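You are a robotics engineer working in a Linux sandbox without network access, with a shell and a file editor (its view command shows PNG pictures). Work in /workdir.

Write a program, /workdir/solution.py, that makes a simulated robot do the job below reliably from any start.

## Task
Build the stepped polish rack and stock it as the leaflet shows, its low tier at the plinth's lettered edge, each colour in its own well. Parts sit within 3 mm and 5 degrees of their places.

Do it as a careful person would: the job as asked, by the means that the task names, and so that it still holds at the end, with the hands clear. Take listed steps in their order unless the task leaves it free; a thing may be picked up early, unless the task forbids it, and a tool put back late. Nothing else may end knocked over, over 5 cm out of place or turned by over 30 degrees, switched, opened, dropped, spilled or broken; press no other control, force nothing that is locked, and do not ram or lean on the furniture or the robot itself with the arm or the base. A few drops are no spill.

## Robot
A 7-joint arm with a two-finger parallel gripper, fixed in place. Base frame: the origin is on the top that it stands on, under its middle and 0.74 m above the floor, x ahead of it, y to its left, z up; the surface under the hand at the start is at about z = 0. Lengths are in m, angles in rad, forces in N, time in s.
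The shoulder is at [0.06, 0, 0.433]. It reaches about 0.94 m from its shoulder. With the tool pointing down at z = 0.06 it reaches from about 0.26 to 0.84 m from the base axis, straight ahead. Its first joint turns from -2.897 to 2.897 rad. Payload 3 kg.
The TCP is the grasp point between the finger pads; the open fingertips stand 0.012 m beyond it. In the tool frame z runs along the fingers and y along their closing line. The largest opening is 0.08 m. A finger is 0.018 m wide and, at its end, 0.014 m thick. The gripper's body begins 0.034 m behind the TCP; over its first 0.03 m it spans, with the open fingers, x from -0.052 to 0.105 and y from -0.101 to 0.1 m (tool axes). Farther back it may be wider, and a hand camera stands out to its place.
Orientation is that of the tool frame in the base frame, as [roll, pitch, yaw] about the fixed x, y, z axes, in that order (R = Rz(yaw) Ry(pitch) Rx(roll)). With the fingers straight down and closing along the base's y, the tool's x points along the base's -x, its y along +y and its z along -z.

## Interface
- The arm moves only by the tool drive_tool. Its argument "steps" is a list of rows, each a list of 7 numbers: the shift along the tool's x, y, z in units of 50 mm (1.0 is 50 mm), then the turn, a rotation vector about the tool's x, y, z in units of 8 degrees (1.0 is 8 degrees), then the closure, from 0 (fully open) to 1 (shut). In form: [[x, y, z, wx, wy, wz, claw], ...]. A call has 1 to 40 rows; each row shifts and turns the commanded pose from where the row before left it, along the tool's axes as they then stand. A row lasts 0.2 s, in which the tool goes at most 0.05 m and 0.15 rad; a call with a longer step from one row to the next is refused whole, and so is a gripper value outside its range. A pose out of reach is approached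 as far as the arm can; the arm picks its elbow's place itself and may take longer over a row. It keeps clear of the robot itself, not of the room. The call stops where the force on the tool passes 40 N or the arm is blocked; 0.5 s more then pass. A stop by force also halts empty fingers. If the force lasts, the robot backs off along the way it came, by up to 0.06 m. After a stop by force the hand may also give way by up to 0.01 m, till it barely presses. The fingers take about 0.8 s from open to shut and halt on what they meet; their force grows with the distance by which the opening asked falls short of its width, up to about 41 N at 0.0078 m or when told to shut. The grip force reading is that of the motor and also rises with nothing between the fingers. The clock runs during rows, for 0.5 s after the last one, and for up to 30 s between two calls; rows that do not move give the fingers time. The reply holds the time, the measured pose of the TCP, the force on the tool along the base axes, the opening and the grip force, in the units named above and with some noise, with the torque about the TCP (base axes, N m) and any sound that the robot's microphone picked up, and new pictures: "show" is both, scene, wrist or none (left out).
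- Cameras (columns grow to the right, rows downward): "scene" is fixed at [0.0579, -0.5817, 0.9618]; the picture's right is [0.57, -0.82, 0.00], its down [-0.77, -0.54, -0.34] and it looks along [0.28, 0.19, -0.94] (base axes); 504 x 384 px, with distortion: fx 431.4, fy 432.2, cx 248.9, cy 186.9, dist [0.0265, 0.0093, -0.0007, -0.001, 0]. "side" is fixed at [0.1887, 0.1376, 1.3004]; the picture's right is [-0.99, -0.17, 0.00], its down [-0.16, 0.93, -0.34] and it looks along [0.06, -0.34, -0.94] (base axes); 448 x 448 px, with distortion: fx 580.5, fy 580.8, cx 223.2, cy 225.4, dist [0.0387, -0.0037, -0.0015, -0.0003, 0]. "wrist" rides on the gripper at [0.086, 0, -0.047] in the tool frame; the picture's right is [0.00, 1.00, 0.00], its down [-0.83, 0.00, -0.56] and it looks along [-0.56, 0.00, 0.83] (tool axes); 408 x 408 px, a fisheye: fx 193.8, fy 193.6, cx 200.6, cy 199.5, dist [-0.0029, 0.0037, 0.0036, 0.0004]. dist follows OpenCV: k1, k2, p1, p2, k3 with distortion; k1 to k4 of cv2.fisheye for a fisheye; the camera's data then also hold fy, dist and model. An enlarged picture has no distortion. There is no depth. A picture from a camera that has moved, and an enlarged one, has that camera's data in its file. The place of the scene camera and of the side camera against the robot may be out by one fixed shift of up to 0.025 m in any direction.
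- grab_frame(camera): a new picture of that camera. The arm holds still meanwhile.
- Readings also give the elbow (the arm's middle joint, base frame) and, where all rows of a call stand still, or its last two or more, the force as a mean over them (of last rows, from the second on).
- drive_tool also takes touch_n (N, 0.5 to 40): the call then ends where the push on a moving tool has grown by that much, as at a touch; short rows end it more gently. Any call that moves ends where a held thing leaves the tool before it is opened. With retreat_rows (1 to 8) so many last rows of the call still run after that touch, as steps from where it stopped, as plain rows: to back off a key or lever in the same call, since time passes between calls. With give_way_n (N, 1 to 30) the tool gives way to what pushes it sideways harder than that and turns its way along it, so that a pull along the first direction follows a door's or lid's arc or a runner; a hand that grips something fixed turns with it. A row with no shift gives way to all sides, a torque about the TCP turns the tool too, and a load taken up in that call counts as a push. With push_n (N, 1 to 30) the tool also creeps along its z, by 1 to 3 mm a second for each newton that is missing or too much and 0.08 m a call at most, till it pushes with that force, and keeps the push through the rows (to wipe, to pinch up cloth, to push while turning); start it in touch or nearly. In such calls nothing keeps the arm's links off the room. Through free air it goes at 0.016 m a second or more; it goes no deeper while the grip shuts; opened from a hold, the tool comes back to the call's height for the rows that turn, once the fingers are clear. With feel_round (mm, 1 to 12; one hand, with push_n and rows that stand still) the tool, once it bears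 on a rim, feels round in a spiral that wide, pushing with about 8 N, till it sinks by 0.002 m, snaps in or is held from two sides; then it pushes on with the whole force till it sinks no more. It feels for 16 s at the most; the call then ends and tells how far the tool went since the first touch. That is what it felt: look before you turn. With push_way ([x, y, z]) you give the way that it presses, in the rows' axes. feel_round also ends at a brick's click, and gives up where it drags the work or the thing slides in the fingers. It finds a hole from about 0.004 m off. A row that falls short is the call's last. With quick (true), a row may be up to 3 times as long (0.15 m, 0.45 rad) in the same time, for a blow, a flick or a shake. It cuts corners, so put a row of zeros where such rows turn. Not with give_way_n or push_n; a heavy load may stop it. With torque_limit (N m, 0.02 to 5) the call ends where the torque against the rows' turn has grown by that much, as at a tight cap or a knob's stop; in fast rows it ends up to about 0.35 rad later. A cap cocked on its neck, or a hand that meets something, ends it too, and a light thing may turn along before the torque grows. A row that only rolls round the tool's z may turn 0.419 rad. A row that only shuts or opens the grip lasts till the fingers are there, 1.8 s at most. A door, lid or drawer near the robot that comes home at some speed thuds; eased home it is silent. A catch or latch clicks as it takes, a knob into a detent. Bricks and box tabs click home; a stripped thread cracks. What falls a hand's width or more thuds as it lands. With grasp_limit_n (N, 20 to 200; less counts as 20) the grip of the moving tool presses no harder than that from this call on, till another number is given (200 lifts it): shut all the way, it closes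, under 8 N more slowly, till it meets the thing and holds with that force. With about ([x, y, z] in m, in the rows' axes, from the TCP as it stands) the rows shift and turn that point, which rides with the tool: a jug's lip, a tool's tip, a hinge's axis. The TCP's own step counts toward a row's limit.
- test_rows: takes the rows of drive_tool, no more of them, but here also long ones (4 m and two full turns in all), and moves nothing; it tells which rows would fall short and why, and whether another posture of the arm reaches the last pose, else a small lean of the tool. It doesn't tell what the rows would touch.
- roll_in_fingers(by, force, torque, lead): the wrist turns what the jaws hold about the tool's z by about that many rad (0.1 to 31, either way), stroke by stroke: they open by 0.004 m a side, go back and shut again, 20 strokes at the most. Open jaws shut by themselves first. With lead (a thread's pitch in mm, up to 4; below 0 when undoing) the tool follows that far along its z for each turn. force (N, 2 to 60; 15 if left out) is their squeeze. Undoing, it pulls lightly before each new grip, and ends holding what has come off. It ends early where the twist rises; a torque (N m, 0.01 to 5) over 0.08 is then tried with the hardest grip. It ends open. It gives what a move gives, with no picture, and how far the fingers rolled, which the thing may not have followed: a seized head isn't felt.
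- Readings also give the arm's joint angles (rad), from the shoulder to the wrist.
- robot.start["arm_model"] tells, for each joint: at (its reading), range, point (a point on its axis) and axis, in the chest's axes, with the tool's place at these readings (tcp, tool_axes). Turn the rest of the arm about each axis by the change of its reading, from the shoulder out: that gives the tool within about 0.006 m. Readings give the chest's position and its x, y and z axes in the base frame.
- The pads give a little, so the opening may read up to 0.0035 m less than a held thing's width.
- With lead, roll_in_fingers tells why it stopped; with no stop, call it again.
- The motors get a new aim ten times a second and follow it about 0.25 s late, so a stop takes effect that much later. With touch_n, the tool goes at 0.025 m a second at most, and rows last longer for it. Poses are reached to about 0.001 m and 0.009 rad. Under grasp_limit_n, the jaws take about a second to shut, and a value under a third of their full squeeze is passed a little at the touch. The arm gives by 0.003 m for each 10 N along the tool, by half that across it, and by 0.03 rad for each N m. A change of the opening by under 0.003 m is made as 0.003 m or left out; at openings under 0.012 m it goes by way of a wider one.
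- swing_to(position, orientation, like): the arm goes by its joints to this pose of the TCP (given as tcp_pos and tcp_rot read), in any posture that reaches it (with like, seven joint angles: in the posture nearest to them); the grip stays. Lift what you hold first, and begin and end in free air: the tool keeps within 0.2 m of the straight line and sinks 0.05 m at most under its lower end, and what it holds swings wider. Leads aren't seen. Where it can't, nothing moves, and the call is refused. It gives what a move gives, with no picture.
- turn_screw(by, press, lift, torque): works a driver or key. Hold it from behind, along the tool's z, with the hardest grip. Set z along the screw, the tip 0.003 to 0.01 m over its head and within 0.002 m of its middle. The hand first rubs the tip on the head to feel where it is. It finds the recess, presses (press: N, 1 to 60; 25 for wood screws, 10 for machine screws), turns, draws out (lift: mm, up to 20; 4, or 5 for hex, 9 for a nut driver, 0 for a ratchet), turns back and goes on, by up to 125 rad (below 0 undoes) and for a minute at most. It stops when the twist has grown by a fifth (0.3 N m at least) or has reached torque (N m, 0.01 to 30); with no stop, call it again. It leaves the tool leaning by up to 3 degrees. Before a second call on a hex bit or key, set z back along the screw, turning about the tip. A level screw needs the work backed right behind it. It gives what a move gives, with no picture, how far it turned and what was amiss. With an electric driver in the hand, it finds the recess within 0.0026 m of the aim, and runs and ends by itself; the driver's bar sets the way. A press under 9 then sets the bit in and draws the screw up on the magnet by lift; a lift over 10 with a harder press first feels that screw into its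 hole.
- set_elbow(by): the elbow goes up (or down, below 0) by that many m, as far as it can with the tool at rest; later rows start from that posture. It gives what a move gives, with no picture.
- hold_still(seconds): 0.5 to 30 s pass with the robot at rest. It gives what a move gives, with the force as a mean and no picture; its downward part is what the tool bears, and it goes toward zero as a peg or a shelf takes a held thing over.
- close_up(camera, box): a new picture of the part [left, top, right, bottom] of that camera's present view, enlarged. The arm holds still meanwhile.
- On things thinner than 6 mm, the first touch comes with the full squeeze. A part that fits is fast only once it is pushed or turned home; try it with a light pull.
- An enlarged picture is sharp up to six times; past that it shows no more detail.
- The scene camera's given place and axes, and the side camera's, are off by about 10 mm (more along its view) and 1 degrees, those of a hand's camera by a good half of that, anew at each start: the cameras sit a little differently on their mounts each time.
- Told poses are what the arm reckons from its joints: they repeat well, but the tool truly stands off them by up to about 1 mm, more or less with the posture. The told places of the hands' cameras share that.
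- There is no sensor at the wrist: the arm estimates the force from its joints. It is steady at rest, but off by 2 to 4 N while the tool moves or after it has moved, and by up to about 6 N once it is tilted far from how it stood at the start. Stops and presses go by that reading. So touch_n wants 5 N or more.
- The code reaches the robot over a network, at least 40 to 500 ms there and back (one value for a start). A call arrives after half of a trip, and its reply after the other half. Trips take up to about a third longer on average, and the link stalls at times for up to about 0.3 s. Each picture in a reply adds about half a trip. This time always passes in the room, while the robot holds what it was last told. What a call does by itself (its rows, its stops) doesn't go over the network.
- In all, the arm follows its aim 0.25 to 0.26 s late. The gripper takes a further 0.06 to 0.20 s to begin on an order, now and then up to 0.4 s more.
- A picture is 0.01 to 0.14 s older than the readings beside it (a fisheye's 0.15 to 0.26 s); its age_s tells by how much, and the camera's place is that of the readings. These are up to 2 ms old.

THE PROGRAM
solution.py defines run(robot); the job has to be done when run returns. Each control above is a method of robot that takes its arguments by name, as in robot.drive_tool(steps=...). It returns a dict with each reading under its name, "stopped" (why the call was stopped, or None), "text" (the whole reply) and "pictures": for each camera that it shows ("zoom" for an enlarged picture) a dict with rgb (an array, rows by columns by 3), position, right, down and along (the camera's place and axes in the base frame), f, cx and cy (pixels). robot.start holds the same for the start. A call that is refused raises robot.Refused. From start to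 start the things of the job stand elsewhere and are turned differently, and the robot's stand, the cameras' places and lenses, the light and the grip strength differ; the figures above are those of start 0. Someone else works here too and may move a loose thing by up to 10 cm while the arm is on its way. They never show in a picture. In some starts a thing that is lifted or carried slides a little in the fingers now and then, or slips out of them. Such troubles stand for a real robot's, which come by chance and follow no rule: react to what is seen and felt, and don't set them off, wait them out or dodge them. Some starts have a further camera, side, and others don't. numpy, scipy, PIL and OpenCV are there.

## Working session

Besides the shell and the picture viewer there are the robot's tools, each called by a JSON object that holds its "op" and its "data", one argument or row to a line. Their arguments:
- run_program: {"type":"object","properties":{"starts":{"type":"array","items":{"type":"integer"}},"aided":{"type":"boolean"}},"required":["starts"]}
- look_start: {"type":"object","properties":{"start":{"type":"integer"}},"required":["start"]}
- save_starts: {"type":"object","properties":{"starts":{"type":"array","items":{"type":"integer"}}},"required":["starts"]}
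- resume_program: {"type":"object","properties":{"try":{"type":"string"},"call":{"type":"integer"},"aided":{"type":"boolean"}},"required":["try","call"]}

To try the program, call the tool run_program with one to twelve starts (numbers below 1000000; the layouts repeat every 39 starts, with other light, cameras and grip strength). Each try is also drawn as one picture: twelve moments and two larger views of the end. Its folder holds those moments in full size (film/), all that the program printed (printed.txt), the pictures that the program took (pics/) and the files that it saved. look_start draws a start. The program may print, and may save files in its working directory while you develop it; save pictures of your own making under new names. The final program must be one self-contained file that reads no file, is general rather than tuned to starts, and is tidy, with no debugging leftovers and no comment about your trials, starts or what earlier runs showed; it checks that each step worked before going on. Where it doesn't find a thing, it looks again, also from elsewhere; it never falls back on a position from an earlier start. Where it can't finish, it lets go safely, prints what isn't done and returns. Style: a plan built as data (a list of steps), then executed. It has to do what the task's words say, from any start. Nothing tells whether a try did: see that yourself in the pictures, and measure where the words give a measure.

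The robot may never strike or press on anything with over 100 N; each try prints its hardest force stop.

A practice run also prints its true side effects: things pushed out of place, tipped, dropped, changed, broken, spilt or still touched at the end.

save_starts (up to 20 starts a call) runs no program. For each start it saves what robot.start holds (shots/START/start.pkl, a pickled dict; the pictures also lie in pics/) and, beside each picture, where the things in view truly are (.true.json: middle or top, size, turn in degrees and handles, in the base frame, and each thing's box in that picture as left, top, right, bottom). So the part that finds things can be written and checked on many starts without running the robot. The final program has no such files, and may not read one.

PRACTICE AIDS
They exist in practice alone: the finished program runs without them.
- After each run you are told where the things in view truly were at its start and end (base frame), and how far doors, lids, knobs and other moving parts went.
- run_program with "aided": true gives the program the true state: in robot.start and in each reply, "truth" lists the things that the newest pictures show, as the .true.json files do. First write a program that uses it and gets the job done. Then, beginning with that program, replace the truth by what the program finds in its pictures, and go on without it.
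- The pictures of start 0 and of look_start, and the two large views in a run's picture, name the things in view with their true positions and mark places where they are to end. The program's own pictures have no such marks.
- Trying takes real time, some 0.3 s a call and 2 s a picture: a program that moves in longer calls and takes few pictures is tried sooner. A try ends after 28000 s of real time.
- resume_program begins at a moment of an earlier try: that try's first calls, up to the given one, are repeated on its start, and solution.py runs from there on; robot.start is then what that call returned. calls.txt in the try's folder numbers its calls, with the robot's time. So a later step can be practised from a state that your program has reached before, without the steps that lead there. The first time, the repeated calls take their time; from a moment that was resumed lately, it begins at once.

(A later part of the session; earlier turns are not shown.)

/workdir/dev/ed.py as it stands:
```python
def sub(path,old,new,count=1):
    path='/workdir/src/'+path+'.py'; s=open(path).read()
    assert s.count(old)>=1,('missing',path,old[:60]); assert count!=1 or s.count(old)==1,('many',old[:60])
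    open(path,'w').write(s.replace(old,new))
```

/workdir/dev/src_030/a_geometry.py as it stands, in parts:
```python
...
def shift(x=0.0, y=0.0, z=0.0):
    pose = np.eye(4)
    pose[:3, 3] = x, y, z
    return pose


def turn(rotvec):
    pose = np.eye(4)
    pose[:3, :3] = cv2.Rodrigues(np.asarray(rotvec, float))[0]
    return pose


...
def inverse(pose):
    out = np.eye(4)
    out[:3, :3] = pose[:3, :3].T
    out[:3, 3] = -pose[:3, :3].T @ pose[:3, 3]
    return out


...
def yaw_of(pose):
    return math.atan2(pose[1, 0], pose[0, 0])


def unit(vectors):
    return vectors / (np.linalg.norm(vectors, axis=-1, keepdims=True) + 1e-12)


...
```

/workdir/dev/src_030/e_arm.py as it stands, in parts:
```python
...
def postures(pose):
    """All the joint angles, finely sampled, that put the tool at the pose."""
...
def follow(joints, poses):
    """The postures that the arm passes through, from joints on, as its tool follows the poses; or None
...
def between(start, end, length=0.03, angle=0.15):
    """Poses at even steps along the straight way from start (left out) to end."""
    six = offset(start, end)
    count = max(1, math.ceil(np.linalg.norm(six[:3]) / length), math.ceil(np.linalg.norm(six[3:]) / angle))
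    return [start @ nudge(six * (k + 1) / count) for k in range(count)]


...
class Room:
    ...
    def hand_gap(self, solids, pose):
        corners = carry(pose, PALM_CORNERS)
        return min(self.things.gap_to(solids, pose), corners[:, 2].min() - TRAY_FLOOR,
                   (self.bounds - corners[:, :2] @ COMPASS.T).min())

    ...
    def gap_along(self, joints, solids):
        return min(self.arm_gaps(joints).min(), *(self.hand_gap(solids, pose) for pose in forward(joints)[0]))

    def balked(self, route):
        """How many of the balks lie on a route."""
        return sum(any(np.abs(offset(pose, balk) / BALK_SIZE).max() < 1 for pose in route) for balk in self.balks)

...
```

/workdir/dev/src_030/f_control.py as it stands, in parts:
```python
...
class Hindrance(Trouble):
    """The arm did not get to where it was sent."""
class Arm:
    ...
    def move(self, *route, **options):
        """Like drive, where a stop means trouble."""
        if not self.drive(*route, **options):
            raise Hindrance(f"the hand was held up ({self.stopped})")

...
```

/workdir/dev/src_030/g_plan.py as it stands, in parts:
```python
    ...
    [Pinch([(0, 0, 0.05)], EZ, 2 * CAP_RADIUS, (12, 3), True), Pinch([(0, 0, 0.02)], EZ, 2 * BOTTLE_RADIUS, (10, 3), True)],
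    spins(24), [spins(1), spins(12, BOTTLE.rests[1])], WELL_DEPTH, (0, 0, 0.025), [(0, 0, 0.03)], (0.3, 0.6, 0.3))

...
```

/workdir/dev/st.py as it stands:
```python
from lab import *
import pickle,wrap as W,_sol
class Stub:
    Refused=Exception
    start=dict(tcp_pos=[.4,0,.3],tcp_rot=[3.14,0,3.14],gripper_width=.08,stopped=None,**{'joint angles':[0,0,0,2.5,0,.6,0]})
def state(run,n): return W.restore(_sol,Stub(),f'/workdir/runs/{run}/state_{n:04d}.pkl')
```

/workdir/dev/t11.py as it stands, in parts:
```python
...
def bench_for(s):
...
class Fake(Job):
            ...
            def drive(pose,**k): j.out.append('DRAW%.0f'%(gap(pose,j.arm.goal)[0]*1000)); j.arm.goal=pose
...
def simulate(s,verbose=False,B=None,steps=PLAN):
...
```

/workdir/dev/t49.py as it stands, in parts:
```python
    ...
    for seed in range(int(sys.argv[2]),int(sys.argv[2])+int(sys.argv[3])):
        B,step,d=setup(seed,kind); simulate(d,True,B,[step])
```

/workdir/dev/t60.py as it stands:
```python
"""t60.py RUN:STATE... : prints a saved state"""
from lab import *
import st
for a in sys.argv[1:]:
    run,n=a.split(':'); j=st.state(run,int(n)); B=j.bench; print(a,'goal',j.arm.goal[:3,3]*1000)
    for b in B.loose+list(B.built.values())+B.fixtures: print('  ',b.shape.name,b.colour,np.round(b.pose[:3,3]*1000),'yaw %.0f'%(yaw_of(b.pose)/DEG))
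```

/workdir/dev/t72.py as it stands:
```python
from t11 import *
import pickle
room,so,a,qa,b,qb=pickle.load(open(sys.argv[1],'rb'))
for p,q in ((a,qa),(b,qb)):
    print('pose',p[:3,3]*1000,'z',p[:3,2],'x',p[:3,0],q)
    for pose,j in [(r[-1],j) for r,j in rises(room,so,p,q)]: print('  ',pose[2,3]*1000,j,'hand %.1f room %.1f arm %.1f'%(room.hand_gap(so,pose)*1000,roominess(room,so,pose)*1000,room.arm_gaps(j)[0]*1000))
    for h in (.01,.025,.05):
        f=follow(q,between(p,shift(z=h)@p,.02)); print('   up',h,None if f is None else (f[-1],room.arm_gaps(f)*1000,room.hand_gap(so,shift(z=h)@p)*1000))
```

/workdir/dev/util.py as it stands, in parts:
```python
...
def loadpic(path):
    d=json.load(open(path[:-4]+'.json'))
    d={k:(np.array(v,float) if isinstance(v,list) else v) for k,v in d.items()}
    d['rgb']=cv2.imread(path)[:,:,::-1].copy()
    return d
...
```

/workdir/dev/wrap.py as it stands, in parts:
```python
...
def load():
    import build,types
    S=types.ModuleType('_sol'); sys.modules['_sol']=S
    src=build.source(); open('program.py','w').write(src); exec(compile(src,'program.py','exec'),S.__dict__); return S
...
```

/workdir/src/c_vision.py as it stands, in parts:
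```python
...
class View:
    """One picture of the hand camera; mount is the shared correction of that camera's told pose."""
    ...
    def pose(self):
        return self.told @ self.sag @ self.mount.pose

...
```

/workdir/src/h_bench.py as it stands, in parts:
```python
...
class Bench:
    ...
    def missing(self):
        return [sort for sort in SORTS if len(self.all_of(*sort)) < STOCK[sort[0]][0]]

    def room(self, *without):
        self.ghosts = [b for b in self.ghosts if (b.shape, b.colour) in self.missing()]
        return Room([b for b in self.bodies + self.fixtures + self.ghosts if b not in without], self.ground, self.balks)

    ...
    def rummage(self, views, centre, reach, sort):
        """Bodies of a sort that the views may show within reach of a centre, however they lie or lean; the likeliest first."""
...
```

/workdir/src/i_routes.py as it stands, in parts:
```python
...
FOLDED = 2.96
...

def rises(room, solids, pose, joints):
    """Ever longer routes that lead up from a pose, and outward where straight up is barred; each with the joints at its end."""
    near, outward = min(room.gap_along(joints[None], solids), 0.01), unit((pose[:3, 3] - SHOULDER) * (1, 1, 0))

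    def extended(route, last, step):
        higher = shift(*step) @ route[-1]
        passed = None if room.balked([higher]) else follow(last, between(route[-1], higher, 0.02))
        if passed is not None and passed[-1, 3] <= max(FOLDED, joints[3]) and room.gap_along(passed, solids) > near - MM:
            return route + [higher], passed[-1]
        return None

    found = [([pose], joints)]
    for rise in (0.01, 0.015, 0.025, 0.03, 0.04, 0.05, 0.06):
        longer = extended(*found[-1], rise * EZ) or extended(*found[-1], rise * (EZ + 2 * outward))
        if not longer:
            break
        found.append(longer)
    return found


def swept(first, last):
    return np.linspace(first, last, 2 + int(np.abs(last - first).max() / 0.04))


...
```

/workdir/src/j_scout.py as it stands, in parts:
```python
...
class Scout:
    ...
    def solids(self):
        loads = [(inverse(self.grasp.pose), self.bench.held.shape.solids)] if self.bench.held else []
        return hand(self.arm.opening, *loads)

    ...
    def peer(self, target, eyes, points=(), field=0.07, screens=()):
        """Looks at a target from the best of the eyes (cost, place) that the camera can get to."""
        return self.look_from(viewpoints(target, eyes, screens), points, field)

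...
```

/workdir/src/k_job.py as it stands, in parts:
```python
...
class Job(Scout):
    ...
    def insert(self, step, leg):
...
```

```bash
cd /workdir/dev; export OMP_NUM_THREADS=1; (python3 t11.py $(seq 0 38) > /tmp/all39.txt 2>&1 &); python3 t72.py /tmp/h10.pkl
```

```text
pose [385.46 -10.7  123.71] z [-0.22  0.13 -0.97] x [-0.84  0.48  0.26] [-0.01  0.26 -0.01  2.75  0.35  0.38  0.16]
   123.70627211689977 [-0.01  0.26 -0.01  2.75  0.35  0.38  0.16] hand 36.5 room 36.5 arm 106.3
   133.70627211689978 [-0.    0.22 -0.03  2.76  0.33  0.41  0.17] hand 36.5 room 36.5 arm 98.8
   148.70627211689978 [ 0.01  0.17 -0.04  2.78  0.3   0.45  0.2 ] hand 42.6 room 42.6 arm 85.0
   173.70627211689978 [ 0.01  0.07 -0.06  2.79  0.25  0.53  0.25] hand 42.6 room 42.6 arm 90.2
   203.70627211689978 [ 0.01 -0.04 -0.07  2.8   0.19  0.62  0.29] hand 50.0 room 50.0 arm 105.1
   243.7062721168998 [-0.   -0.17 -0.08  2.8   0.14  0.76  0.33] hand 50.0 room 50.0 arm 84.8
   293.7062721168998 [-0.01 -0.32 -0.07  2.77  0.11  0.93  0.37] hand 50.0 room 50.0 arm 87.2
   353.7062721168998 [-0.02 -0.45 -0.07  2.7   0.09  1.12  0.4 ] hand 50.0 room 50.0 arm 57.7
   up 0.01 (array([-0.  ,  0.22, -0.03,  2.76,  0.33,  0.41,  0.17]), array([106.25,  98.76]), np.float64(36.47133309996773))
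   up 0.025 (array([ 0.01,  0.17, -0.04,  2.78,  0.3 ,  0.45,  0.2 ]), array([106.25,  96.45,  84.92]), np.float64(42.64633309996155))
   up 0.05 (array([ 0.01,  0.07, -0.06,  2.79,  0.24,  0.53,  0.25]), array([106.25,  92.63,  81.51,  90.37]), np.float64(42.64633309996155))
pose [224.58 156.84 137.89] z [ 0.26 -0.   -0.97] x [ 0.97 -0.01  0.26] [ 0.55  0.13  0.06  2.93 -2.28  0.21 -0.26]
   137.88650865761142 [ 0.55  0.13  0.06  2.93 -2.28  0.21 -0.26] hand 4.3 room 4.3 arm 38.8
   up 0.01 (array([ 0.55,  0.07,  0.03,  2.96, -2.21,  0.18, -0.35]), array([38.82, 40.33]), np.float64(9.199999999990819))
   up 0.025 (array([ 0.55, -0.01,  0.  ,  3.01, -2.07,  0.16, -0.52]), array([38.82, 40.8 , 26.01]), np.float64(14.299999999985674))
   up 0.05 None
```

```bash
cd /workdir && sed -n 1,60p src/a_geometry.py && cat > /tmp/e3.py <<'EOF'
import sys; sys.path.insert(0,'/workdir/dev')
from ed import sub
sub('f_control', '''    """The robot's controls in terms of poses, with its latest readings."""
''', '''    """The robot's controls in terms of poses, with its latest readings and the poses that it has balked at."""
''')
sub('f_control', '''        self.claw = 0.0
        self.holding = None
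        self._note''', '''        self.claw, self.holding, self.balks = 0.0, None, []
        self._note''')
sub('f_control', '''            raise Hindrance(f"the arm falls short ({self.stopped or 'out of reach'})")
        return not self.stopped
''', '''            self._balk(goal)
        return not self.stopped

    def _balk(self, goal):
        self.balks.append(shift(*0.025 * unit((goal - self.pose)[:3, 3])) @ self.pose)
        raise Hindrance(f"the arm falls short ({self.stopped or 'out of reach'})")
''')
sub('f_control', '''                raise Hindrance(f"the arm was held up ({self.stopped})")
''', '''                self._balk(pose)
''')
sub('f_control', '''            raise Hindrance(f"the hand was held up ({self.stopped})")
''', '''            self._balk(route[-1])
''')
sub('j_scout', '''        """Goes to a pose and posture; if that fails, notes whether the way up or the pose is to be avoided."""
        arm, climbing = self.arm, False
''', '''        arm = self.arm
''')
sub('j_scout', '''            climbing = True
            arm.move(*up)
            climbing = False
''', '''            arm.move(*up)
''')
sub('j_scout', '''shift(z=0.02) @ arm.goal if climbing else pose''', '''pose''')
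sub('j_scout', '''        self.bench.ground.append(self.arm.pose[:3, 3])
''', '''        self.bench.ground.append(self.arm.pose[:3, 3])
        self.bench.balks = self.arm.balks
''')
sub('i_routes', '''None if room.balked([higher]) else''', '''None if room.balked([higher]) > room.balked([pose]) else''')
sub('j_scout', '''            views += self.peer(place, eyes, points, field)
        return views
''', '''            views += self.peer(place, eyes, points, field)
        if not views:
            raise Hindrance("the camera gets no view of the place")
        return views
''')
sub('k_job', '''        """Lifts the hand well clear of everything."""
        arm = self.arm
        arm.drive(*rises(self.bench.room(), self.solids(), arm.goal, arm.joints)[:5][-1][0])
''', '''        """Lifts the hand well clear of everything, or as far as the arm goes."""
        arm = self.arm
        with contextlib.suppress(Trouble):
            arm.drive(*rises(self.bench.room(), self.solids(), arm.goal, arm.joints)[:5][-1][0])
''')
sub('a_geometry', '''import copy
''', '''import contextlib
import copy
''')
EOF
python3 /tmp/e3.py; cat /tmp/all39.txt
```

```text
import copy
import itertools
import math
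from dataclasses import dataclass, field, replace

import cv2
import numpy as np
from scipy import ndimage
from scipy.spatial.transform import Rotation

MM = 0.001
DEG = math.pi / 180
EX, EY, EZ = np.eye(3)


# ---------------------------------------------------------------- rigid poses

def shift(x=0.0, y=0.0, z=0.0):
    pose = np.eye(4)
    pose[:3, 3] = x, y, z
    return pose


def turn(rotvec):
    pose = np.eye(4)
    pose[:3, :3] = cv2.Rodrigues(np.asarray(rotvec, float))[0]
    return pose


def level(x, y, z, yaw):
    return shift(x, y, z) @ turn(EZ * yaw)


def inverse(pose):
    out = np.eye(4)
    out[:3, :3] = pose[:3, :3].T
    out[:3, 3] = -pose[:3, :3].T @ pose[:3, 3]
    return out


def carry(pose, points):
    return np.asarray(points, float) @ pose[:3, :3].T + pose[:3, 3]


def nudge(six):
    """The small motion made of a shift and a rotation vector."""
    return shift(*six[:3]) @ turn(six[3:])


def offset(pose, other):
    """Shift and rotation vector that lead from pose to other, in the axes of pose."""
    step = inverse(pose) @ other
    return np.r_[step[:3, 3], Rotation.from_matrix(step[:3, :3]).as_rotvec()]


def gap(pose, other):
    six = offset(pose, other)
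    return np.linalg.norm(six[:3]), np.linalg.norm(six[3:])


0 16s R:4.2+4.6+0.3/w67,15°/9,18/1p,1 rl[15,7.5]:7.0+0.3+1.4/w4,2°/9,0/27,27 rm[15,-3.0]:1.3+1.0+0.3/w4,2°/0,8/26,28
1 31s DRAW16 rl[15,7.5]:7.0+0.5+2.4/w4,2°/9,0/33,18p rm[15,-3.0]:1.3+1.2+1.5/w4,2°/0,8/18p,11pp ora:0.1+0.5+1.8/w15,10°/22,5/27,9p blu:0.0+0.2+0.8/w15,0°/14,6/36,9p
```

```bash
cd /workdir/dev; export OMP_NUM_THREADS=1; cat > t75.py <<'EOF'
from t11 import *
import st
run='028_start119'; J=st.state(run,172); B=J.bench
V=[View(loadpic(f'/workdir/runs/{run}/pics/{p}_wrist.png'),0.0,J.arm.mount) for p in (200,204,207)]
sort=B.missing()[-1]; b=B.rummage(V,B.last_seen[sort]*(1,1,.5),.13,sort)[0]; B.loose.append(b)
simulate('119',True,B,[p for p in PLAN if p.kind is RAILS])
EOF
python3 t75.py; timeout 500 python3 t49.py r 0 30
```

```text
119 8s R[-70,-14.6]:12.4+1.4+0.3/w4,76°/4,26/23p,26 rl[30,7.5]:6.4+0.2+2.9/w4,0°/11,-2/38,29 rm[15,-3.0]:1.3+2.3+0.4/w4,2°/0,8/27,26 rt[15,0.0]:1.9+1.6+0.4/w4,2°/-1,11/30,26
0 L33 rail of the middle tier at [ 428. -531.    2.] z [0. 1. 0.] 4s R[25,-0.0]:12.2+1.2+0.2/w4,90°/6,0/13pp,28 rm[30,-3.0]:1.0+0.9+0.3/w4,0°/9,8/40,29
1 L18 rail of the middle tier at [ 358. -435.   21.] z [0. 1. 0.] 2s rm[15,-3.0]:1.3+1.1+0.4/w4,2°/0,8/17p,29
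2 L32 rail of the low tier at [ 377. -659.    2.] z [0. 1. 0.] 3s rl[15,7.5]:7.0+0.4+1.4/w4,2°/5,0/29p,28
3 L31 rail of the low tier at [ 421. -529.    2.] z [0. 1. 0.] 3s rl[15,7.5]:7.0+0.4+1.4/w4,2°/5,0/31p,28
4 L28 rail of the top tier at [442. 150.   2.] z [0. 1. 0.] 1s rail of the top tier:FAIL
5 L26 rail of the top tier at [ 428. -295.   16.] z [0.13 0.97 0.2 ] 3s rail of the top tier:FAIL
6 L17 rail of the middle tier at [ 289. -355.    2.] z [0. 1. 0.] 1s rm[15,-3.0]:1.3+1.0+0.5/w4,2°/0,8/13,26
7 L36 rail of the middle tier at [ 389. -288.   21.] z [0. 1. 0.] 1s rm[15,-3.0]:1.3+1.1+0.3/w4,2°/0,8/14p,28
8 L28 rail of the low tier at [382.  80.   2.] z [0. 1. 0.] 6s rl[15,7.5]:7.0+0.4+2.3/w4,2°/9,0/29,18pp
9 L16 rail of the top tier at [ 379. -613.    2.] z [0. 1. 0.] 3s R[-3,0.0]:12.1+2.9+0.6/w4,90°/9,0/13,42 rt[30,-3.0]:1.0+1.8+0.3/w4,0°/9,8/25,29
10 L30 rail of the top tier at [472. 114.  10.] z [0. 1. 0.] 7s R[28,0.0]:12.4+1.4+0.3/w4,90°/4,0/18,25 rt[29,-2.9]:3.2+4.3+2.4/w4,12°/7,7/6,6
11 L5 rail of the low tier at [ 423. -509.   18.] z [0. 0. 1.] 2s rl[30,7.5]:7.4+2.7+1.5/w4,2°/1,0/20,33
12 L23 rail of the low tier at [354. -75.  26.] z [-0.04  0.9   0.43] 6s rl[15,7.5]:7.0+0.5+1.6/w4,2°/9,0/14,29
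13 L34 rail of the top tier at [ 400. -337.   31.] z [-0.1  -0.09  0.99] 2s rt[44,-2.9]:4.5+14.5+0.2/w4,12°/2,7/22pp,17
14 L5 rail of the top tier at [ 399. -666.   18.] z [0. 0. 1.] 2s rt[45,-3.0]:3.2+1.0+0.4/w4,2°/11,8/14p,26
15 L36 rail of the top tier at [ 280. -359.   10.] z [0. 1. 0.] 4s R[-48,-0.0]:12.8+1.2+0.4/w4,90°/7,0/34,36 rt[30,-3.0]:1.0+0.2+0.2/w4,0°/9,8/37,29
16 L21 rail of the middle tier at [457. 132.  10.] z [0. 1. 0.] 5s R[0,0.0]:11.9+1.1+0.5/w4,90°/5,-4/27,28 rm[31,-2.9]:3.5+1.2+0.5/w4,12°/9,7/38,28
17 L28 rail of the top tier at [488.  50.   2.] z [0. 1. 0.] 3s R[-22,0.0]:12.4+14.1+0.2/w4,90°/2,0/36,18 rt[30,-3.0]:1.0+0.4+0.2/w4,0°/9,8/37,29
18 L34 rail of the middle tier at [ 388. -430.   18.] z [0. 0. 1.] 1s rm[45,-3.0]:3.2+3.4+0.3/w4,2°/-1,8/15,26
19 L22 rail of the middle tier at [ 381. -421.    2.] z [0. 1. 0.] 1s rm[15,-3.0]:1.3+1.1+0.3/w4,2°/0,8/31p,26
20 L34 rail of the low tier at [ 437. -496.   18.] z [0. 0. 1.] 2s rl[45,7.5]:8.7+0.5+2.8/w4,2°/5,0/13,28
21 L11 rail of the top tier at [ 336. -253.   10.] z [0. 1. 0.] 7s R[70,-10.6]:12.8+2.5+0.3/w4,76°/4,24/21,28 rt[31,-2.9]:3.5+0.5+0.4/w4,12°/9,7/28,30
22 L30 rail of the middle tier at [399.  95.   2.] z [0. 1. 0.] 2s rm[30,0.0]:5.4+1.1+0.6/w4,2°/-7,8/36,28
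23 L1 rail of the top tier at [ 435. -378.    2.] z [0. 1. 0.] 4s R[70,-14.6]:12.8+2.8+0.3/w4,76°/2,27/21p,14 rt[30,-3.0]:1.0+0.2+0.3/w4,0°/9,8/38,29
24 L14 rail of the low tier at [ 341. -369.    2.] z [0. 1. 0.] 3s rl[15,7.5]:7.0+0.5+1.5/w4,2°/9,0/14,28
25 L19 rail of the low tier at [ 371. -644.    2.] z [0. 1. 0.] 4s rl[15,7.5]:7.0+0.4+1.7/w4,2°/9,0/31p,29
26 L33 rail of the middle tier at [ 453. -432.   26.] z [0. 0. 1.] 1s rm[15,0.0]:1.9+1.0+0.2/w4,2°/0,8/13p,28
27 L0 rail of the top tier at [ 436. -587.    2.] z [0. 1. 0.] 4s R[0,0.0]:11.9+0.4+0.4/w4,90°/16,0/28p,28 rt[30,-3.0]:1.0+0.1+0.2/w4,0°/9,8/40,29
28 L25 rail of the top tier at [ 354. -409.   21.] z [0. 1. 0.] 1s rail of the top tier:FAIL
29 L36 rail of the low tier at [ 382. -417.    2.] z [0. 1. 0.] 3s rl[15,7.5]:7.0+0.4+1.4/w4,2°/9,0/13,28
```

```bash
cd /workdir/dev; export OMP_NUM_THREADS=1; sed -i 's/B,step,d=setup(seed,kind); simulate(d,True,B,\[step\])/B,step,d=setup(seed,kind); simulate(d,True,B,[p for p in PLAN[PLAN.index(step):] if p.kind is kind][:3 if kind is not BOTTLES else 1])/' t49.py; timeout 550 python3 t49.py r 0 60 > /tmp/r60.txt; grep -c FAIL /tmp/r60.txt; grep FAIL /tmp/r60.txt | cut -c1-80; timeout 200 python3 t51.py r $(grep FAIL /tmp/r60.txt | cut -d' ' -f1); cat /tmp/all39.txt | cut -c1-200
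```

```text
14
1 L18 rail of the middle tier at [ 358. -435.   21.] z [0. 1. 0.] 2s rm[15,-3.0]
4 L28 rail of the top tier at [442. 150.   2.] z [0. 1. 0.] 1s rail of the top t
5 L26 rail of the top tier at [ 428. -295.   16.] z [0.13 0.97 0.2 ] 3s rail of 
6 L17 rail of the middle tier at [ 289. -355.    2.] z [0. 1. 0.] 2s rm[15,-3.0]
7 L36 rail of the middle tier at [ 389. -288.   21.] z [0. 1. 0.] 2s rm[15,-3.0]
12 L23 rail of the low tier at [354. -75.  26.] z [-0.04  0.9   0.43] 14s rl[15,
19 L22 rail of the middle tier at [ 381. -421.    2.] z [0. 1. 0.] 2s rm[15,-3.0
28 L25 rail of the top tier at [ 354. -409.   21.] z [0. 1. 0.] 0s rail of the t
37 L6 rail of the top tier at [ 368. -123.   10.] z [0. 1. 0.] 1s rail of the to
40 L21 rail of the top tier at [381. 176.   2.] z [0. 1. 0.] 1s rail of the top 
41 L25 rail of the top tier at [ 394. -431.   21.] z [0. 1. 0.] 1s rail of the t
45 L36 rail of the middle tier at [ 406. -397.    2.] z [0. 1. 0.] 2s rm[15,-3.0
47 L3 rail of the top tier at [ 348. -401.    2.] z [0. 1. 0.] 1s rail of the to
55 L37 rail of the top tier at [ 363. -217.   37.] z [0. 0. 1.] 4s rail of the t
1 L18 rail of the middle tier at [ 358. -435.   21.] z [0. 1. 0.] grasps,clear,leg,posture [170   9   0   0] best gap 12.2 [('plinth', 0), ('tier', 17)]
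4 L28 rail of the top tier at [442. 150.   2.] z [0. 1. 0.] grasps,clear,leg,posture [170   0   0   0] best gap -2.8 [('leaflet', 7), ('plinth', 3), ('side', 19), ('bushings', 9), ('bushings', 3), ('bushings', 9)]
    hand gaps [('bushings', np.float64(-2.8)), ('bushings', np.float64(-2.6))] stand 50
5 L26 rail of the top tier at [ 428. -295.   16.] z [0.13 0.97 0.2 ] grasps,clear,leg,posture [1213    0    0    0] best gap -1.5 [('leaflet', 23), ('plinth', 0), ('side', 12)]
    hand gaps [('tier', np.float64(0.2)), ('bushings', np.float64(-1.5))] stand 50
6 L17 rail of the middle tier at [ 289. -355.    2.] z [0. 1. 0.] grasps,clear,leg,posture [170   0   0   0] best gap -0.1 [('bottle', 3), ('bottle', 7), ('bottle', 19)]
    hand gaps [('bottle', np.float64(-0.1))] stand 50
7 L36 rail of the middle tier at [ 389. -288.   21.] z [0. 1. 0.] grasps,clear,leg,posture [170   0   0   0] best gap -3.7 [('plinth', 0), ('side', 13), ('tier', 17), ('rail', 21)]
    hand gaps [('leaflet', np.float64(3.5)), ('plinth', np.float64(1.1)), ('tier', np.float64(-3.7)), ('rail', np.float64(1.4))] stand 50
12 L23 rail of the low tier at [354. -75.  26.] z [-0.04  0.9   0.43] grasps,clear,leg,posture [1232   71    0    0] best gap 4.7 [('plinth', 0), ('tier', 4)]
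19 L22 rail of the middle tier at [ 381. -421.    2.] z [0. 1. 0.] grasps,clear,leg,posture [170   0   0   0] best gap 0.1 [('rail', 3), ('plinth', 19), ('bushings', 3), ('bushings', 3)]
    hand gaps [('bottle', np.float64(2.0)), ('tier', np.float64(0.1)), ('rail', np.float64(0.8))] stand 50
28 L25 rail of the top tier at [ 354. -409.   21.] z [0. 1. 0.] grasps,clear,leg,posture [170   0   0   0] best gap -13.2 [('plinth', 0), ('side', 19), ('tier', 17), ('rail', 21)]
    hand gaps [('plinth', np.float64(1.1)), ('side', np.float64(-6.6)), ('tier', np.float64(-13.2)), ('tier', np.float64(-8.3)), ('rail', np.float64(-10.9)), ('rail', np.float64(-11.2))] stand 50
37 L6 rail of the top tier at [ 368. -123.   10.] z [0. 1. 0.] grasps,clear,leg,posture [170   4   4   0] best gap 15.2 [('plinth', 13)]
40 L21 rail of the top tier at [381. 176.   2.] z [0. 1. 0.] grasps,clear,leg,posture [170   0   0   0] best gap -4.3 [('plinth', 3), ('side', 19), ('bushings', 20)]
    hand gaps [('bottle', np.float64(-4.3)), ('side', np.float64(1.3)), ('bushings', np.float64(0.2))] stand 50
41 L25 rail of the top tier at [ 394. -431.   21.] z [0. 1. 0.] grasps,clear,leg,posture [170   0   0   0] best gap -13.3 [('plinth', 0), ('side', 16), ('tier', 17)]
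    hand gaps [('leaflet', np.float64(1.0)), ('plinth', np.float64(1.1)), ('side', np.float64(-4.0)), ('tier', np.float64(-13.3))] stand 50
45 L36 rail of the middle tier at [ 406. -397.    2.] z [0. 1. 0.] grasps,clear,leg,posture [170   0   0   0] best gap -6.6 [('bottle', 17), ('rail', 5), ('leaflet', 24), ('plinth', 23), ('bushings', 3), ('bushings', 3)]
    hand gaps [('bottle', np.float64(-6.6)), ('bottle', np.float64(-6.6)), ('bottle', np.float64(1.8)), ('bushings', np.float64(3.8))] stand 50
47 L3 rail of the top tier at [ 348. -401.    2.] z [0. 1. 0.] grasps,clear,leg,posture [170   0   0   0] best gap -0.9 [('bottle', 9), ('plinth', 14), ('bushings', 3), ('bushings', 3), ('bushings', 20)]
    hand gaps [('bushings', np.float64(-0.9)), ('bushings', np.float64(-0.5))] stand 50
55 L37 rail of the top tier at [ 363. -217.   37.] z [0. 0. 1.] grasps,clear,leg,posture [1054    0    0    0] best gap -13.8 [('plinth', 0), ('tier', 3), ('tier', 20), ('rail', 24)]
    hand gaps [('side', np.float64(-2.6)), ('tier', np.float64(-13.8))] stand 50
0 16s R:4.2+4.6+0.3/w67,15°/9,18/1p,1 rl[15,7.5]:7.0+0.3+1.4/w4,2°/9,0/27,27 rm[15,-3.0]:1.3+1.0+0.3/w4,2°/0,8/26,28
1 31s DRAW16 rl[15,7.5]:7.0+0.5+2.4/w4,2°/9,0/33,18p rm[15,-3.0]:1.3+1.2+1.5/w4,2°/0,8/18p,11pp ora:0.1+0.5+1.8/w15,10°/22,5/27,9p blu:0.0+0.2+0.8/w15,0°/14,6/36,9p
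2 17s top:4.6+3.8+0.3/w47,25°/2,22/39,36 rl[15,7.5]:7.0+0.4+1.5/w4,2°/5,0/26,28 rm[15,-3.0]:1.3+1.2+0.4/w4,2°/0,8/27,27
3 18s R:4.4+2.8+0.6/w67,20°/13,10/22,15 rl[15,7.5]:7.0+0.5+1.4/w4,2°/1,0/26,32 red:0.0+0.2+1.1/w15,0°/50,9/27,4p
4 22s R:4.1+1.9+0.7/w67,8°/14,27/7,7p rl[15,7.5]:7.0+0.3+1.4/w4,2°/9,0/34,27 rt[45,-3.0]:6.2+0.8+0.6/w4,2°/-7,8/35,35
5 18s top:4.1+2.8+0.4/w67,8°/14,23/4,4p rl[15,7.5]:7.0+0.3+1.5/w4,2°/5,0/37,30 rm[15,-3.0]:1.3+1.2+0.4/w4,2°/0,8/39,27 rt[15,0.0]:1.9+1.2+0.3/w4,2°/1,11/27,27
6 41s low:4.0+0.3+1.5/w67,0°/28,14/29,27p DRAW40 rl[15,7.5]:7.0+0.3+3.0/w4,2°/8,0/27,20pp rm[0,0.0]:3.8+1.1+0.9/w4,12°/1,8/20pp,23 rt[15,0.0]:1.9+1.5+0.7/w4,2°/-1,11/22,21 red:0.2+0.4+1.5/w15,15°/12,9
7 22s low:0.0+2.7+0.3/w47,0°/3,17/6p,29p R:4.4+3.2+0.8/w67,20°/23,10/26,26 rl[15,7.5]:7.0+0.4+1.4/w4,2°/9,0/26,28 rm[15,-3.0]:1.3+1.1+0.3/w4,2°/0,8/26,28 rt[15,0.0]:1.9+1.9+0.2/w4,2°/-2,11/28,31
8 34s top:4.6+1.8+0.6/w47,25°/3,22/30,31 rl[15,7.5]:7.0+0.5+2.4/w4,2°/9,0/27,18p rt[15,-3.0]:1.3+1.0+0.4/w4,2°/0,8/30,26 ora:0.1+0.4+1.8/w15,10°/11,5/25,9p blu:0.0+0.2+1.1/w15,0°/28,6/27,3p
9 20s top:4.1+2.9+0.4/w67,8°/11,23/4,4 rl[15,7.5]:7.0+0.3+1.8/w4,2°/9,0/31,28 rm[15,-3.0]:1.3+1.2+0.4/w4,2°/0,8/41,30 rt[15,0.0]:1.9+1.1+0.3/w4,2°/0,11/26,27 ora:0.0+0.1+0.9/w15,0°/14,6/28,3pp blu:0.0
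10 29s low:4.0+0.3+2.8/w67,0°/35,5/29,4p DRAW14 rl[15,7.5]:7.0+0.3+2.3/w4,2°/9,0/28,21pp rm[30,-3.0]:2.0+1.4+1.1/w4,2°/0,8/20ppp,26 rt[15,-3.0]:1.3+0.8+0.2/w4,2°/0,8/26,28 ora:0.2+0.4+1.3/w15,15°/11,5
11 93s low:0.6+2.1+0.4/w47,12°/3,18/6p,27 top:4.1+3.7+0.7/w67,8°/2,23/26,13p rl[15,7.5]:7.0+0.3+2.1/w4,2°/9,0/28,14pp rm[15,-3.0]:1.3+1.2+1.1/w4,2°/0,8/18p,26 rt[0,-3.0]:3.2+1.3+1.0/w4,2°/0,8/32,27 re
12 16s top:4.1+1.1+1.6/w67,8°/14,23/19,19p rl[15,7.5]:7.0+0.5+1.4/w4,2°/5,0/26,27 rm[15,-3.0]:1.3+1.2+0.3/w4,2°/0,8/39,27 rt[15,0.0]:1.9+1.1+0.2/w4,2°/1,11/27,27
13 19s R:4.7+2.1+0.2/w67,25°/16,16/30,22 top:4.0+1.5+1.7/w67,0°/43,23/34,28p rl[15,7.5]:7.0+0.5+1.7/w4,2°/9,0/25,28 rt[30,-3.0]:2.0+1.0+0.2/w4,2°/0,8/35,31
14 26s top:4.1+1.6+0.5/w67,8°/13,23/18,18 rl[15,7.5]:7.0+0.3+1.5/w4,2°/9,0/32,28 rt[15,-3.0]:1.3+1.2+0.5/w4,2°/0,8/27,26 ora:0.0+0.2+0.6/w15,0°/22,6/28,9p yel:0.2+0.4+2.2/w15,15°/16,3/34,6ppp tea:0.0+
15 18s R:5.0+2.5+0.3/w67,30°/7,7/27,22 top:4.1+1.1+0.4/w67,8°/40,23/22,27 rl[15,7.5]:7.0+0.3+1.5/w4,2°/9,0/28,28 rm[15,-3.0]:1.3+1.0+0.5/w4,2°/0,8/27,26
16 18s top:4.1+1.2+2.3/w67,8°/11,23/22p,22pp rl[15,7.5]:7.0+0.5+1.4/w4,2°/5,0/28,30
17 31s R:4.4+3.0+0.4/w67,20°/5,10/18,1 rl[15,7.5]:7.0+0.4+1.5/w4,2°/9,0/30,27 rm[15,-3.0]:1.3+1.0+0.5/w4,2°/0,8/28,26 rt[45,-3.0]:2.2+0.3+2.8/w4,0°/9,8/32,28
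```

```bash
cd /workdir; sleep 400; cat /tmp/all39.txt | grep -c . ; grep -E "FAIL|HIND|Error" /tmp/all39.txt | cut -c1-300; cat dev/devsol.py; cmp dev/devsol.py solution.py
```

```text
31
11 93s low:0.6+2.1+0.4/w47,12°/3,18/6p,27 top:4.1+3.7+0.7/w67,8°/2,23/26,13p rl[15,7.5]:7.0+0.3+2.1/w4,2°/9,0/28,14pp rm[15,-3.0]:1.3+1.2+1.1/w4,2°/0,8/18p,26 rt[0,-3.0]:3.2+1.3+1.0/w4,2°/0,8/32,27 red:0.0+0.2+0.7/w15,0°/19,9/35,4p ora:0.2+0.3+1.1/w15,15°/15,5/27,9pp HIND HIND HIND HIND HIND HIND ye
23 67s low:0.4+2.0+0.3/w47,0°/3,17/5,27 R:4.7+2.4+0.5/w67,25°/11,16/13,27 top:4.1+1.6+2.4/w67,8°/20,23/27,27 rl[15,7.5]:7.0+0.4+1.7/w4,2°/9,0/33,28 rt[30,-3.0]:2.0+1.2+1.0/w4,2°/0,8/27,26 ora:0.0+0.2+1.3/w15,0°/28,6/26,4pp HIND HIND yel:0.2+0.4+1.8/w15,15°/25,3/13p,5pp tea:0.2+0.3+1.6/w15,15°/15,5/2
26 87s top:4.1+2.1+0.7/w67,8°/14,23/7,7p rl[15,7.5]:7.0+0.3+1.8/w4,2°/8,0/29,28 rm[15,-3.0]:1.3+1.3+0.4/w4,2°/0,8/32,29 ora:0.0+0.2+0.7/w15,0°/20,6/26,9pp HIND HIND HIND HIND HIND HIND yellow bottle:FAIL
import sys; sys.path.insert(0,'/workdir/dev')
import wrap
def run(robot):
    S=wrap.load(); wrap.make(S)[0](robot)
```

```bash
cd /workdir/dev; export OMP_NUM_THREADS=1; DUMP=/tmp/h26.pkl python3 t11.py 26 >/dev/null;  python3 t72.py /tmp/h26.pkl | tail -8; DUMP=/tmp/h11.pkl python3 t11.py 11 >/dev/null;  python3 t72.py /tmp/h11.pkl | tail -8
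```

```text
   up 0.01 (array([-1.2 ,  0.39,  0.  ,  2.51, -0.  ,  0.24,  1.49]), array([106.42, 106.42]), np.float64(35.88422134990774))
   up 0.025 (array([-1.2 ,  0.34,  0.  ,  2.52, -0.  ,  0.28,  1.49]), array([106.42, 106.42, 106.41]), np.float64(44.1412164172194))
   up 0.05 (array([-1.2 ,  0.27,  0.  ,  2.54, -0.  ,  0.34,  1.49]), array([106.42, 106.41, 106.41, 106.41]), np.float64(44.1412164172194))
pose [ 284.64 -184.9   138.  ] z [ 0.  0. -1.] x [-0.36  0.93  0.  ] [-0.83  0.18 -0.04  2.97 -0.64 -0.01  0.98]
   137.99999999999994 [-0.83  0.18 -0.04  2.97 -0.64 -0.01  0.98] hand 4.3 room 4.3 arm 62.8
   up 0.01 None
   up 0.025 None
   up 0.05 None
   up 0.01 (array([-1.07,  0.46, -0.08,  2.33,  0.68,  0.48,  0.85]), array([109.98, 107.07]), np.float64(34.531862129632444))
   up 0.025 (array([-1.06,  0.42, -0.1 ,  2.34,  0.66,  0.5 ,  0.87]), array([109.98, 104.89,  94.04]), np.float64(40.706862129626266))
   up 0.05 (array([-1.04,  0.35, -0.12,  2.36,  0.61,  0.55,  0.92]), array([109.98, 101.28,  92.27,  96.16]), np.float64(40.706862129626266))
pose [268.73 -89.86 138.  ] z [ 0.04 -0.25 -0.97] x [ 0.17 -0.95  0.26] [-0.58  0.12  0.01  2.95 -2.07  0.22 -0.24]
   138.0 [-0.58  0.12  0.01  2.95 -2.07  0.22 -0.24] hand 4.3 room 4.3 arm 31.2
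   up 0.01 (array([-0.58,  0.06, -0.  ,  2.99, -1.99,  0.21, -0.35]), array([31.18, 30.14]), np.float64(9.1999999999908))
   up 0.025 None
   up 0.05 None
```

```bash
cd /workdir && cat > /tmp/e4.py <<'EOF'
import sys,re; sys.path.insert(0,'/workdir/dev')
from ed import sub
s=open('/workdir/src/i_routes.py').read()
old=s[s.index('def rises('):s.index('def swept(')]
sub('i_routes', old, '''def rises(room, solids, pose, joints):
    """Ever longer routes that lead up from a pose, each with the joints at its end. Where the arm would fold too
    tightly, the hand also moves away from the robot, or leans that way."""
    near, outward = min(room.gap_along(joints[None], solids), 0.01), unit((pose[:3, 3] - SHOULDER) * (1, 1, 0))
    found = [([pose], joints)]
    for rise in (0.01, 0.015, 0.025, 0.03, 0.04, 0.05, 0.06):
        route, last = found[-1]
        plumb = shift(z=rise) @ route[-1]
        pivot = shift(*plumb[:3, 3] - 0.04 * EZ)
        lean = pivot @ turn(np.cross(EZ, outward) * min(6 * rise, 0.12)) @ inverse(pivot)
        for higher in (plumb, shift(*2 * rise * outward) @ plumb, lean @ plumb):
            passed = follow(last, between(route[-1], higher, 0.02))
            if (passed is not None and passed[-1, 3] <= max(FOLDED, joints[3]) and room.gap_along(passed, solids) > near - MM
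                    and room.balked([higher]) <= room.balked([pose])):
                found.append((route + [higher], passed[-1]))
                break
        else:
            break
    return found


''')
EOF
python3 /tmp/e4.py; cd dev; export OMP_NUM_THREADS=1; for h in 26 11 10; do python3 t72.py /tmp/h$h.pkl | tail -12 | grep -v "up 0"; done; pkill -f "t11.py 0"; (python3 t11.py 11 23 > /tmp/o1.txt &); python3 t11.py 26 1; sleep 5; cat /tmp/o1.txt
```

```text
   204.00000000000003 [-1.2   0.18  0.    2.55 -0.    0.41  1.49] hand 50.0 room 50.0 arm 106.4
   244.00000000000003 [-1.2   0.07  0.    2.55 -0.    0.52  1.49] hand 50.0 room 50.0 arm 106.4
   294.00000000000006 [-1.2  -0.05  0.    2.53  0.    0.66  1.49] hand 50.0 room 50.0 arm 106.4
   354.00000000000006 [-1.2  -0.17  0.    2.48  0.    0.83  1.49] hand 50.0 room 50.0 arm 91.4
pose [ 284.64 -184.9   138.  ] z [ 0.  0. -1.] x [-0.36  0.93  0.  ] [-0.83  0.18 -0.04  2.97 -0.64 -0.01  0.98]
   137.99999999999994 [-0.83  0.18 -0.04  2.97 -0.64 -0.01  0.98] hand 4.3 room 4.3 arm 62.8
   204.00000000000003 [-1.02  0.27 -0.15  2.38  0.55  0.6   0.97] hand 50.0 room 50.0 arm 103.9
   244.00000000000003 [-1.01  0.18 -0.18  2.38  0.47  0.68  1.05] hand 50.0 room 50.0 arm 86.8
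   294.00000000000006 [-1.    0.06 -0.2   2.37  0.39  0.78  1.13] hand 50.0 room 50.0 arm 92.4
   354.00000000000006 [-1.01 -0.05 -0.21  2.33  0.31  0.92  1.21] hand 50.0 room 50.0 arm 79.3
pose [268.73 -89.86 138.  ] z [ 0.04 -0.25 -0.97] x [ 0.17 -0.95  0.26] [-0.58  0.12  0.01  2.95 -2.07  0.22 -0.24]
   138.0 [-0.58  0.12  0.01  2.95 -2.07  0.22 -0.24] hand 4.3 room 4.3 arm 31.2
   243.7062721168998 [-0.   -0.17 -0.08  2.8   0.14  0.76  0.33] hand 50.0 room 50.0 arm 84.8
   293.7062721168998 [-0.01 -0.32 -0.07  2.77  0.11  0.93  0.37] hand 50.0 room 50.0 arm 87.2
   353.7062721168998 [-0.02 -0.45 -0.07  2.7   0.09  1.12  0.4 ] hand 50.0 room 50.0 arm 57.7
pose [224.58 156.84 137.89] z [ 0.26 -0.   -0.97] x [ 0.97 -0.01  0.26] [ 0.55  0.13  0.06  2.93 -2.28  0.21 -0.26]
   137.88650865761142 [ 0.55  0.13  0.06  2.93 -2.28  0.21 -0.26] hand 4.3 room 4.3 arm 38.8
   147.88650865761144 [ 0.55  0.07  0.03  2.96 -2.21  0.18 -0.35] hand 9.2 room 9.2 arm 40.3
26 82s top:4.1+2.1+0.7/w67,8°/14,23/7,7p rl[15,7.5]:7.0+0.3+1.8/w4,2°/8,0/29,28 rm[15,-3.0]:1.3+1.3+0.4/w4,2°/0,8/32,29 HIND HIND HIND HIND HIND HIND yellow bottle:FAIL
1 26s DRAW16 rl[15,7.5]:7.0+0.5+2.4/w4,2°/9,0/33,18p rm[15,-3.0]:1.3+1.2+1.5/w4,2°/0,8/18p,31 ora:0.1+0.5+1.8/w15,10°/22,5/27,9p
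11 94s top:4.1+3.7+0.7/w67,8°/2,23/26,13p rl[15,7.5]:7.0+0.3+2.1/w4,2°/9,0/28,14pp rm[15,-3.0]:1.3+1.2+1.1/w4,2°/0,8/18p,26 rt[0,-3.0]:3.2+1.3+1.0/w4,2°/0,8/32,27 HIND HIND HIND HIND HIND HIND yellow bottle:FAIL
```

```bash
cd /workdir/dev; export OMP_NUM_THREADS=1; cat > t76.py <<'EOF'
from t11 import *
import pickle
room,so,a,qa,b,qb=pickle.load(open(sys.argv[1],'rb'))
outward=unit((b[:3,3]-SHOULDER)*(1,1,0)); print(b[:3,3]*1000,qb,outward)
for rise in (.005,.01,.015):
  for ang in (0,.03,.06,.1,.15):
    for piv in (.04,.06):
        plumb=shift(z=rise)@b; pivot=shift(*plumb[:3,3]-piv*EZ); h=pivot@turn(np.cross(EZ,outward)*ang)@inverse(pivot)@plumb
        f=follow(qb,between(b,h,.02)); P=postures(h); 
        print(rise,ang,piv,None if f is None else (f[-1],round(room.gap_along(f,so)*1000,1)),'hand %.1f'%(room.hand_gap(so,h)*1000),'min q4 any',len(P) and P[:,3].min().round(3))
EOF
python3 t76.py /tmp/h26.pkl; python3 t60.py 2>/dev/null; python3 - <<'EOF'
from t11 import *
for s in (11,23,26,1,6,24,35,27):
    B=bench_for(s); p=B.built['plinth']; print(s,p.place*1000,round(yaw_of(p.pose)/DEG))
EOF
```

```text
[ 284.64 -184.9   138.  ] [-0.83  0.18 -0.04  2.97 -0.64 -0.01  0.98] [ 0.77 -0.64 -0.  ]
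0.005 0 0.04 None hand 4.6 min q4 any 2.497
0.005 0 0.06 None hand 4.6 min q4 any 2.497
0.005 0.03 0.04 None hand 4.9 min q4 any 2.47
0.005 0.03 0.06 None hand 4.9 min q4 any 2.468
0.005 0.06 0.04 None hand 5.1 min q4 any 2.444
0.005 0.06 0.06 None hand 5.1 min q4 any 2.439
0.005 0.1 0.04 None hand 5.4 min q4 any 2.408
0.005 0.1 0.06 None hand 5.5 min q4 any 2.401
0.005 0.15 0.04 None hand 5.8 min q4 any 2.364
0.005 0.15 0.06 None hand 5.9 min q4 any 2.353
0.01 0 0.04 None hand 9.2 min q4 any 2.5
0.01 0 0.06 None hand 9.2 min q4 any 2.5
0.01 0.03 0.04 None hand 9.6 min q4 any 2.474
0.01 0.03 0.06 None hand 9.1 min q4 any 2.472
0.01 0.06 0.04 None hand 10.0 min q4 any 2.447
0.01 0.06 0.06 None hand 9.0 min q4 any 2.443
0.01 0.1 0.04 None hand 10.4 min q4 any 2.412
0.01 0.1 0.06 None hand 8.8 min q4 any 2.405
0.01 0.15 0.04 None hand 10.7 min q4 any 2.368
0.01 0.15 0.06 None hand 8.6 min q4 any 2.357
0.015 0 0.04 None hand 9.2 min q4 any 2.503
0.015 0 0.06 None hand 9.2 min q4 any 2.503
0.015 0.03 0.04 None hand 9.8 min q4 any 2.477
0.015 0.03 0.06 None hand 9.2 min q4 any 2.475
0.015 0.06 0.04 None hand 10.3 min q4 any 2.45
0.015 0.06 0.06 None hand 9.3 min q4 any 2.446
0.015 0.1 0.04 None hand 11.0 min q4 any 2.416
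0.015 0.1 0.06 None hand 9.3 min q4 any 2.409
0.015 0.15 0.04 None hand 11.8 min q4 any 2.371
0.015 0.15 0.06 None hand 9.2 min q4 any 2.361
11 [ 323.  -127.     9.5] -170
23 [ 320.  -120.     9.5] 157
26 [ 345.  -211.     9.5] -159
1 [ 312.  -124.     9.5] -86
6 [305.   -4.    9.5] -94
24 [315.  -15.    9.5] -90
35 [333.  -22.    9.5] -92
27 [ 322.  -107.     9.5] -88
```

```bash
cd /workdir; sed -i 's/WELL_DEPTH, (0, 0, 0.025), \[(0, 0, 0.03)\]/WELL_DEPTH, (0, 0, 0.038), [(0, 0, 0.03)]/' src/g_plan.py; cd dev; export OMP_NUM_THREADS=1; (python3 t11.py 11 23 6 > /tmp/o1.txt; python3 t66.py 10 >> /tmp/o1.txt ) & python3 t11.py 26 1 24 35 27; wait; cat /tmp/o1.txt
```

```text
26 22s top:4.1+2.1+0.7/w67,8°/14,23/7,7p rl[15,7.5]:7.0+0.3+1.8/w4,2°/8,0/29,28 rm[15,-3.0]:1.3+1.3+0.4/w4,2°/0,8/32,29
1 30s DRAW16 rl[15,7.5]:7.0+0.5+2.4/w4,2°/9,0/33,18p rm[15,-3.0]:1.3+1.2+1.5/w4,2°/0,8/18p,31 ora:0.1+0.4+1.5/w15,10°/18,6/26,6p
24 40s low:4.0+0.3+1.4/w67,0°/28,14/28,30p DRAW40 rl[15,7.5]:7.0+0.3+2.4/w4,2°/9,0/28,27pp rt[15,-3.0]:1.3+1.0+0.5/w4,2°/0,8/16,16 yel:0.1+0.5+1.8/w15,10°/18,5/14p,6p
35 29s low:0.4+1.6+2.3/w47,0°/3,17/36,8p DRAW31 mid:0.0+1.9+1.7/w47,0°/4,17/8,29 rl[15,7.5]:7.0+0.4+2.3/w4,2°/9,0/30,18pp rm[15,0.0]:2.9+1.7+0.8/w4,12°/4,8/11pp,7pp rt[30,-3.0]:2.0+3.6+0.3/w4,2°/0,8/19,25
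27 32s rig:0.0+0.3+0.3/w10,0°/50,50/4p,29 DRAW17 R:4.7+1.0+0.2/w67,25°/16,16/32,50 top:4.0+1.7+1.3/w67,0°/37,23/28,34 rl[15,7.5]:7.0+0.3+2.5/w4,2°/5,0/26,18p ora:0.1+0.5+1.6/w15,10°/25,6/27,6p
11 33s top:4.1+3.7+0.7/w67,8°/2,23/26,13p rl[15,7.5]:7.0+0.3+2.1/w4,2°/9,0/28,14pp rm[15,-3.0]:1.3+1.2+1.1/w4,2°/0,8/18p,26 rt[0,-3.0]:3.2+1.3+1.0/w4,2°/0,8/32,27 yel:0.2+0.3+2.4/w15,15°/21,5/30,6pp
23 29s low:0.4+2.0+0.3/w47,0°/3,17/5,27 R:4.7+2.4+0.5/w67,25°/11,16/13,27 top:4.1+1.6+2.4/w67,8°/20,23/27,27 rl[15,7.5]:7.0+0.4+1.7/w4,2°/9,0/33,28 rt[30,-3.0]:2.0+1.2+1.0/w4,2°/0,8/27,26
6 39s low:4.0+0.3+1.5/w67,0°/28,14/29,27p DRAW40 rl[15,7.5]:7.0+0.3+3.0/w4,2°/8,0/27,20pp rm[0,0.0]:3.8+1.1+0.9/w4,12°/1,8/20pp,23 rt[15,0.0]:1.9+1.5+0.7/w4,2°/-1,11/22,21
10/L30 pl(271,204,-90°) t(-55,323,-56°) 113s low:4.1+0.9+1.1/w67,8°/35,14/27,23 rl[15,7.5]:7.0+0.4+2.1/w4,2°/9,0/26,17p rt[0,7.5]:9.2+1.8+0.7/w4,2°/-2,18/14,29 HIND HIND HIND HIND HIND HIND yellow bottle:FAIL blu:0.2+0.4+2.0/w15,15°/32,5/27,3pp
```

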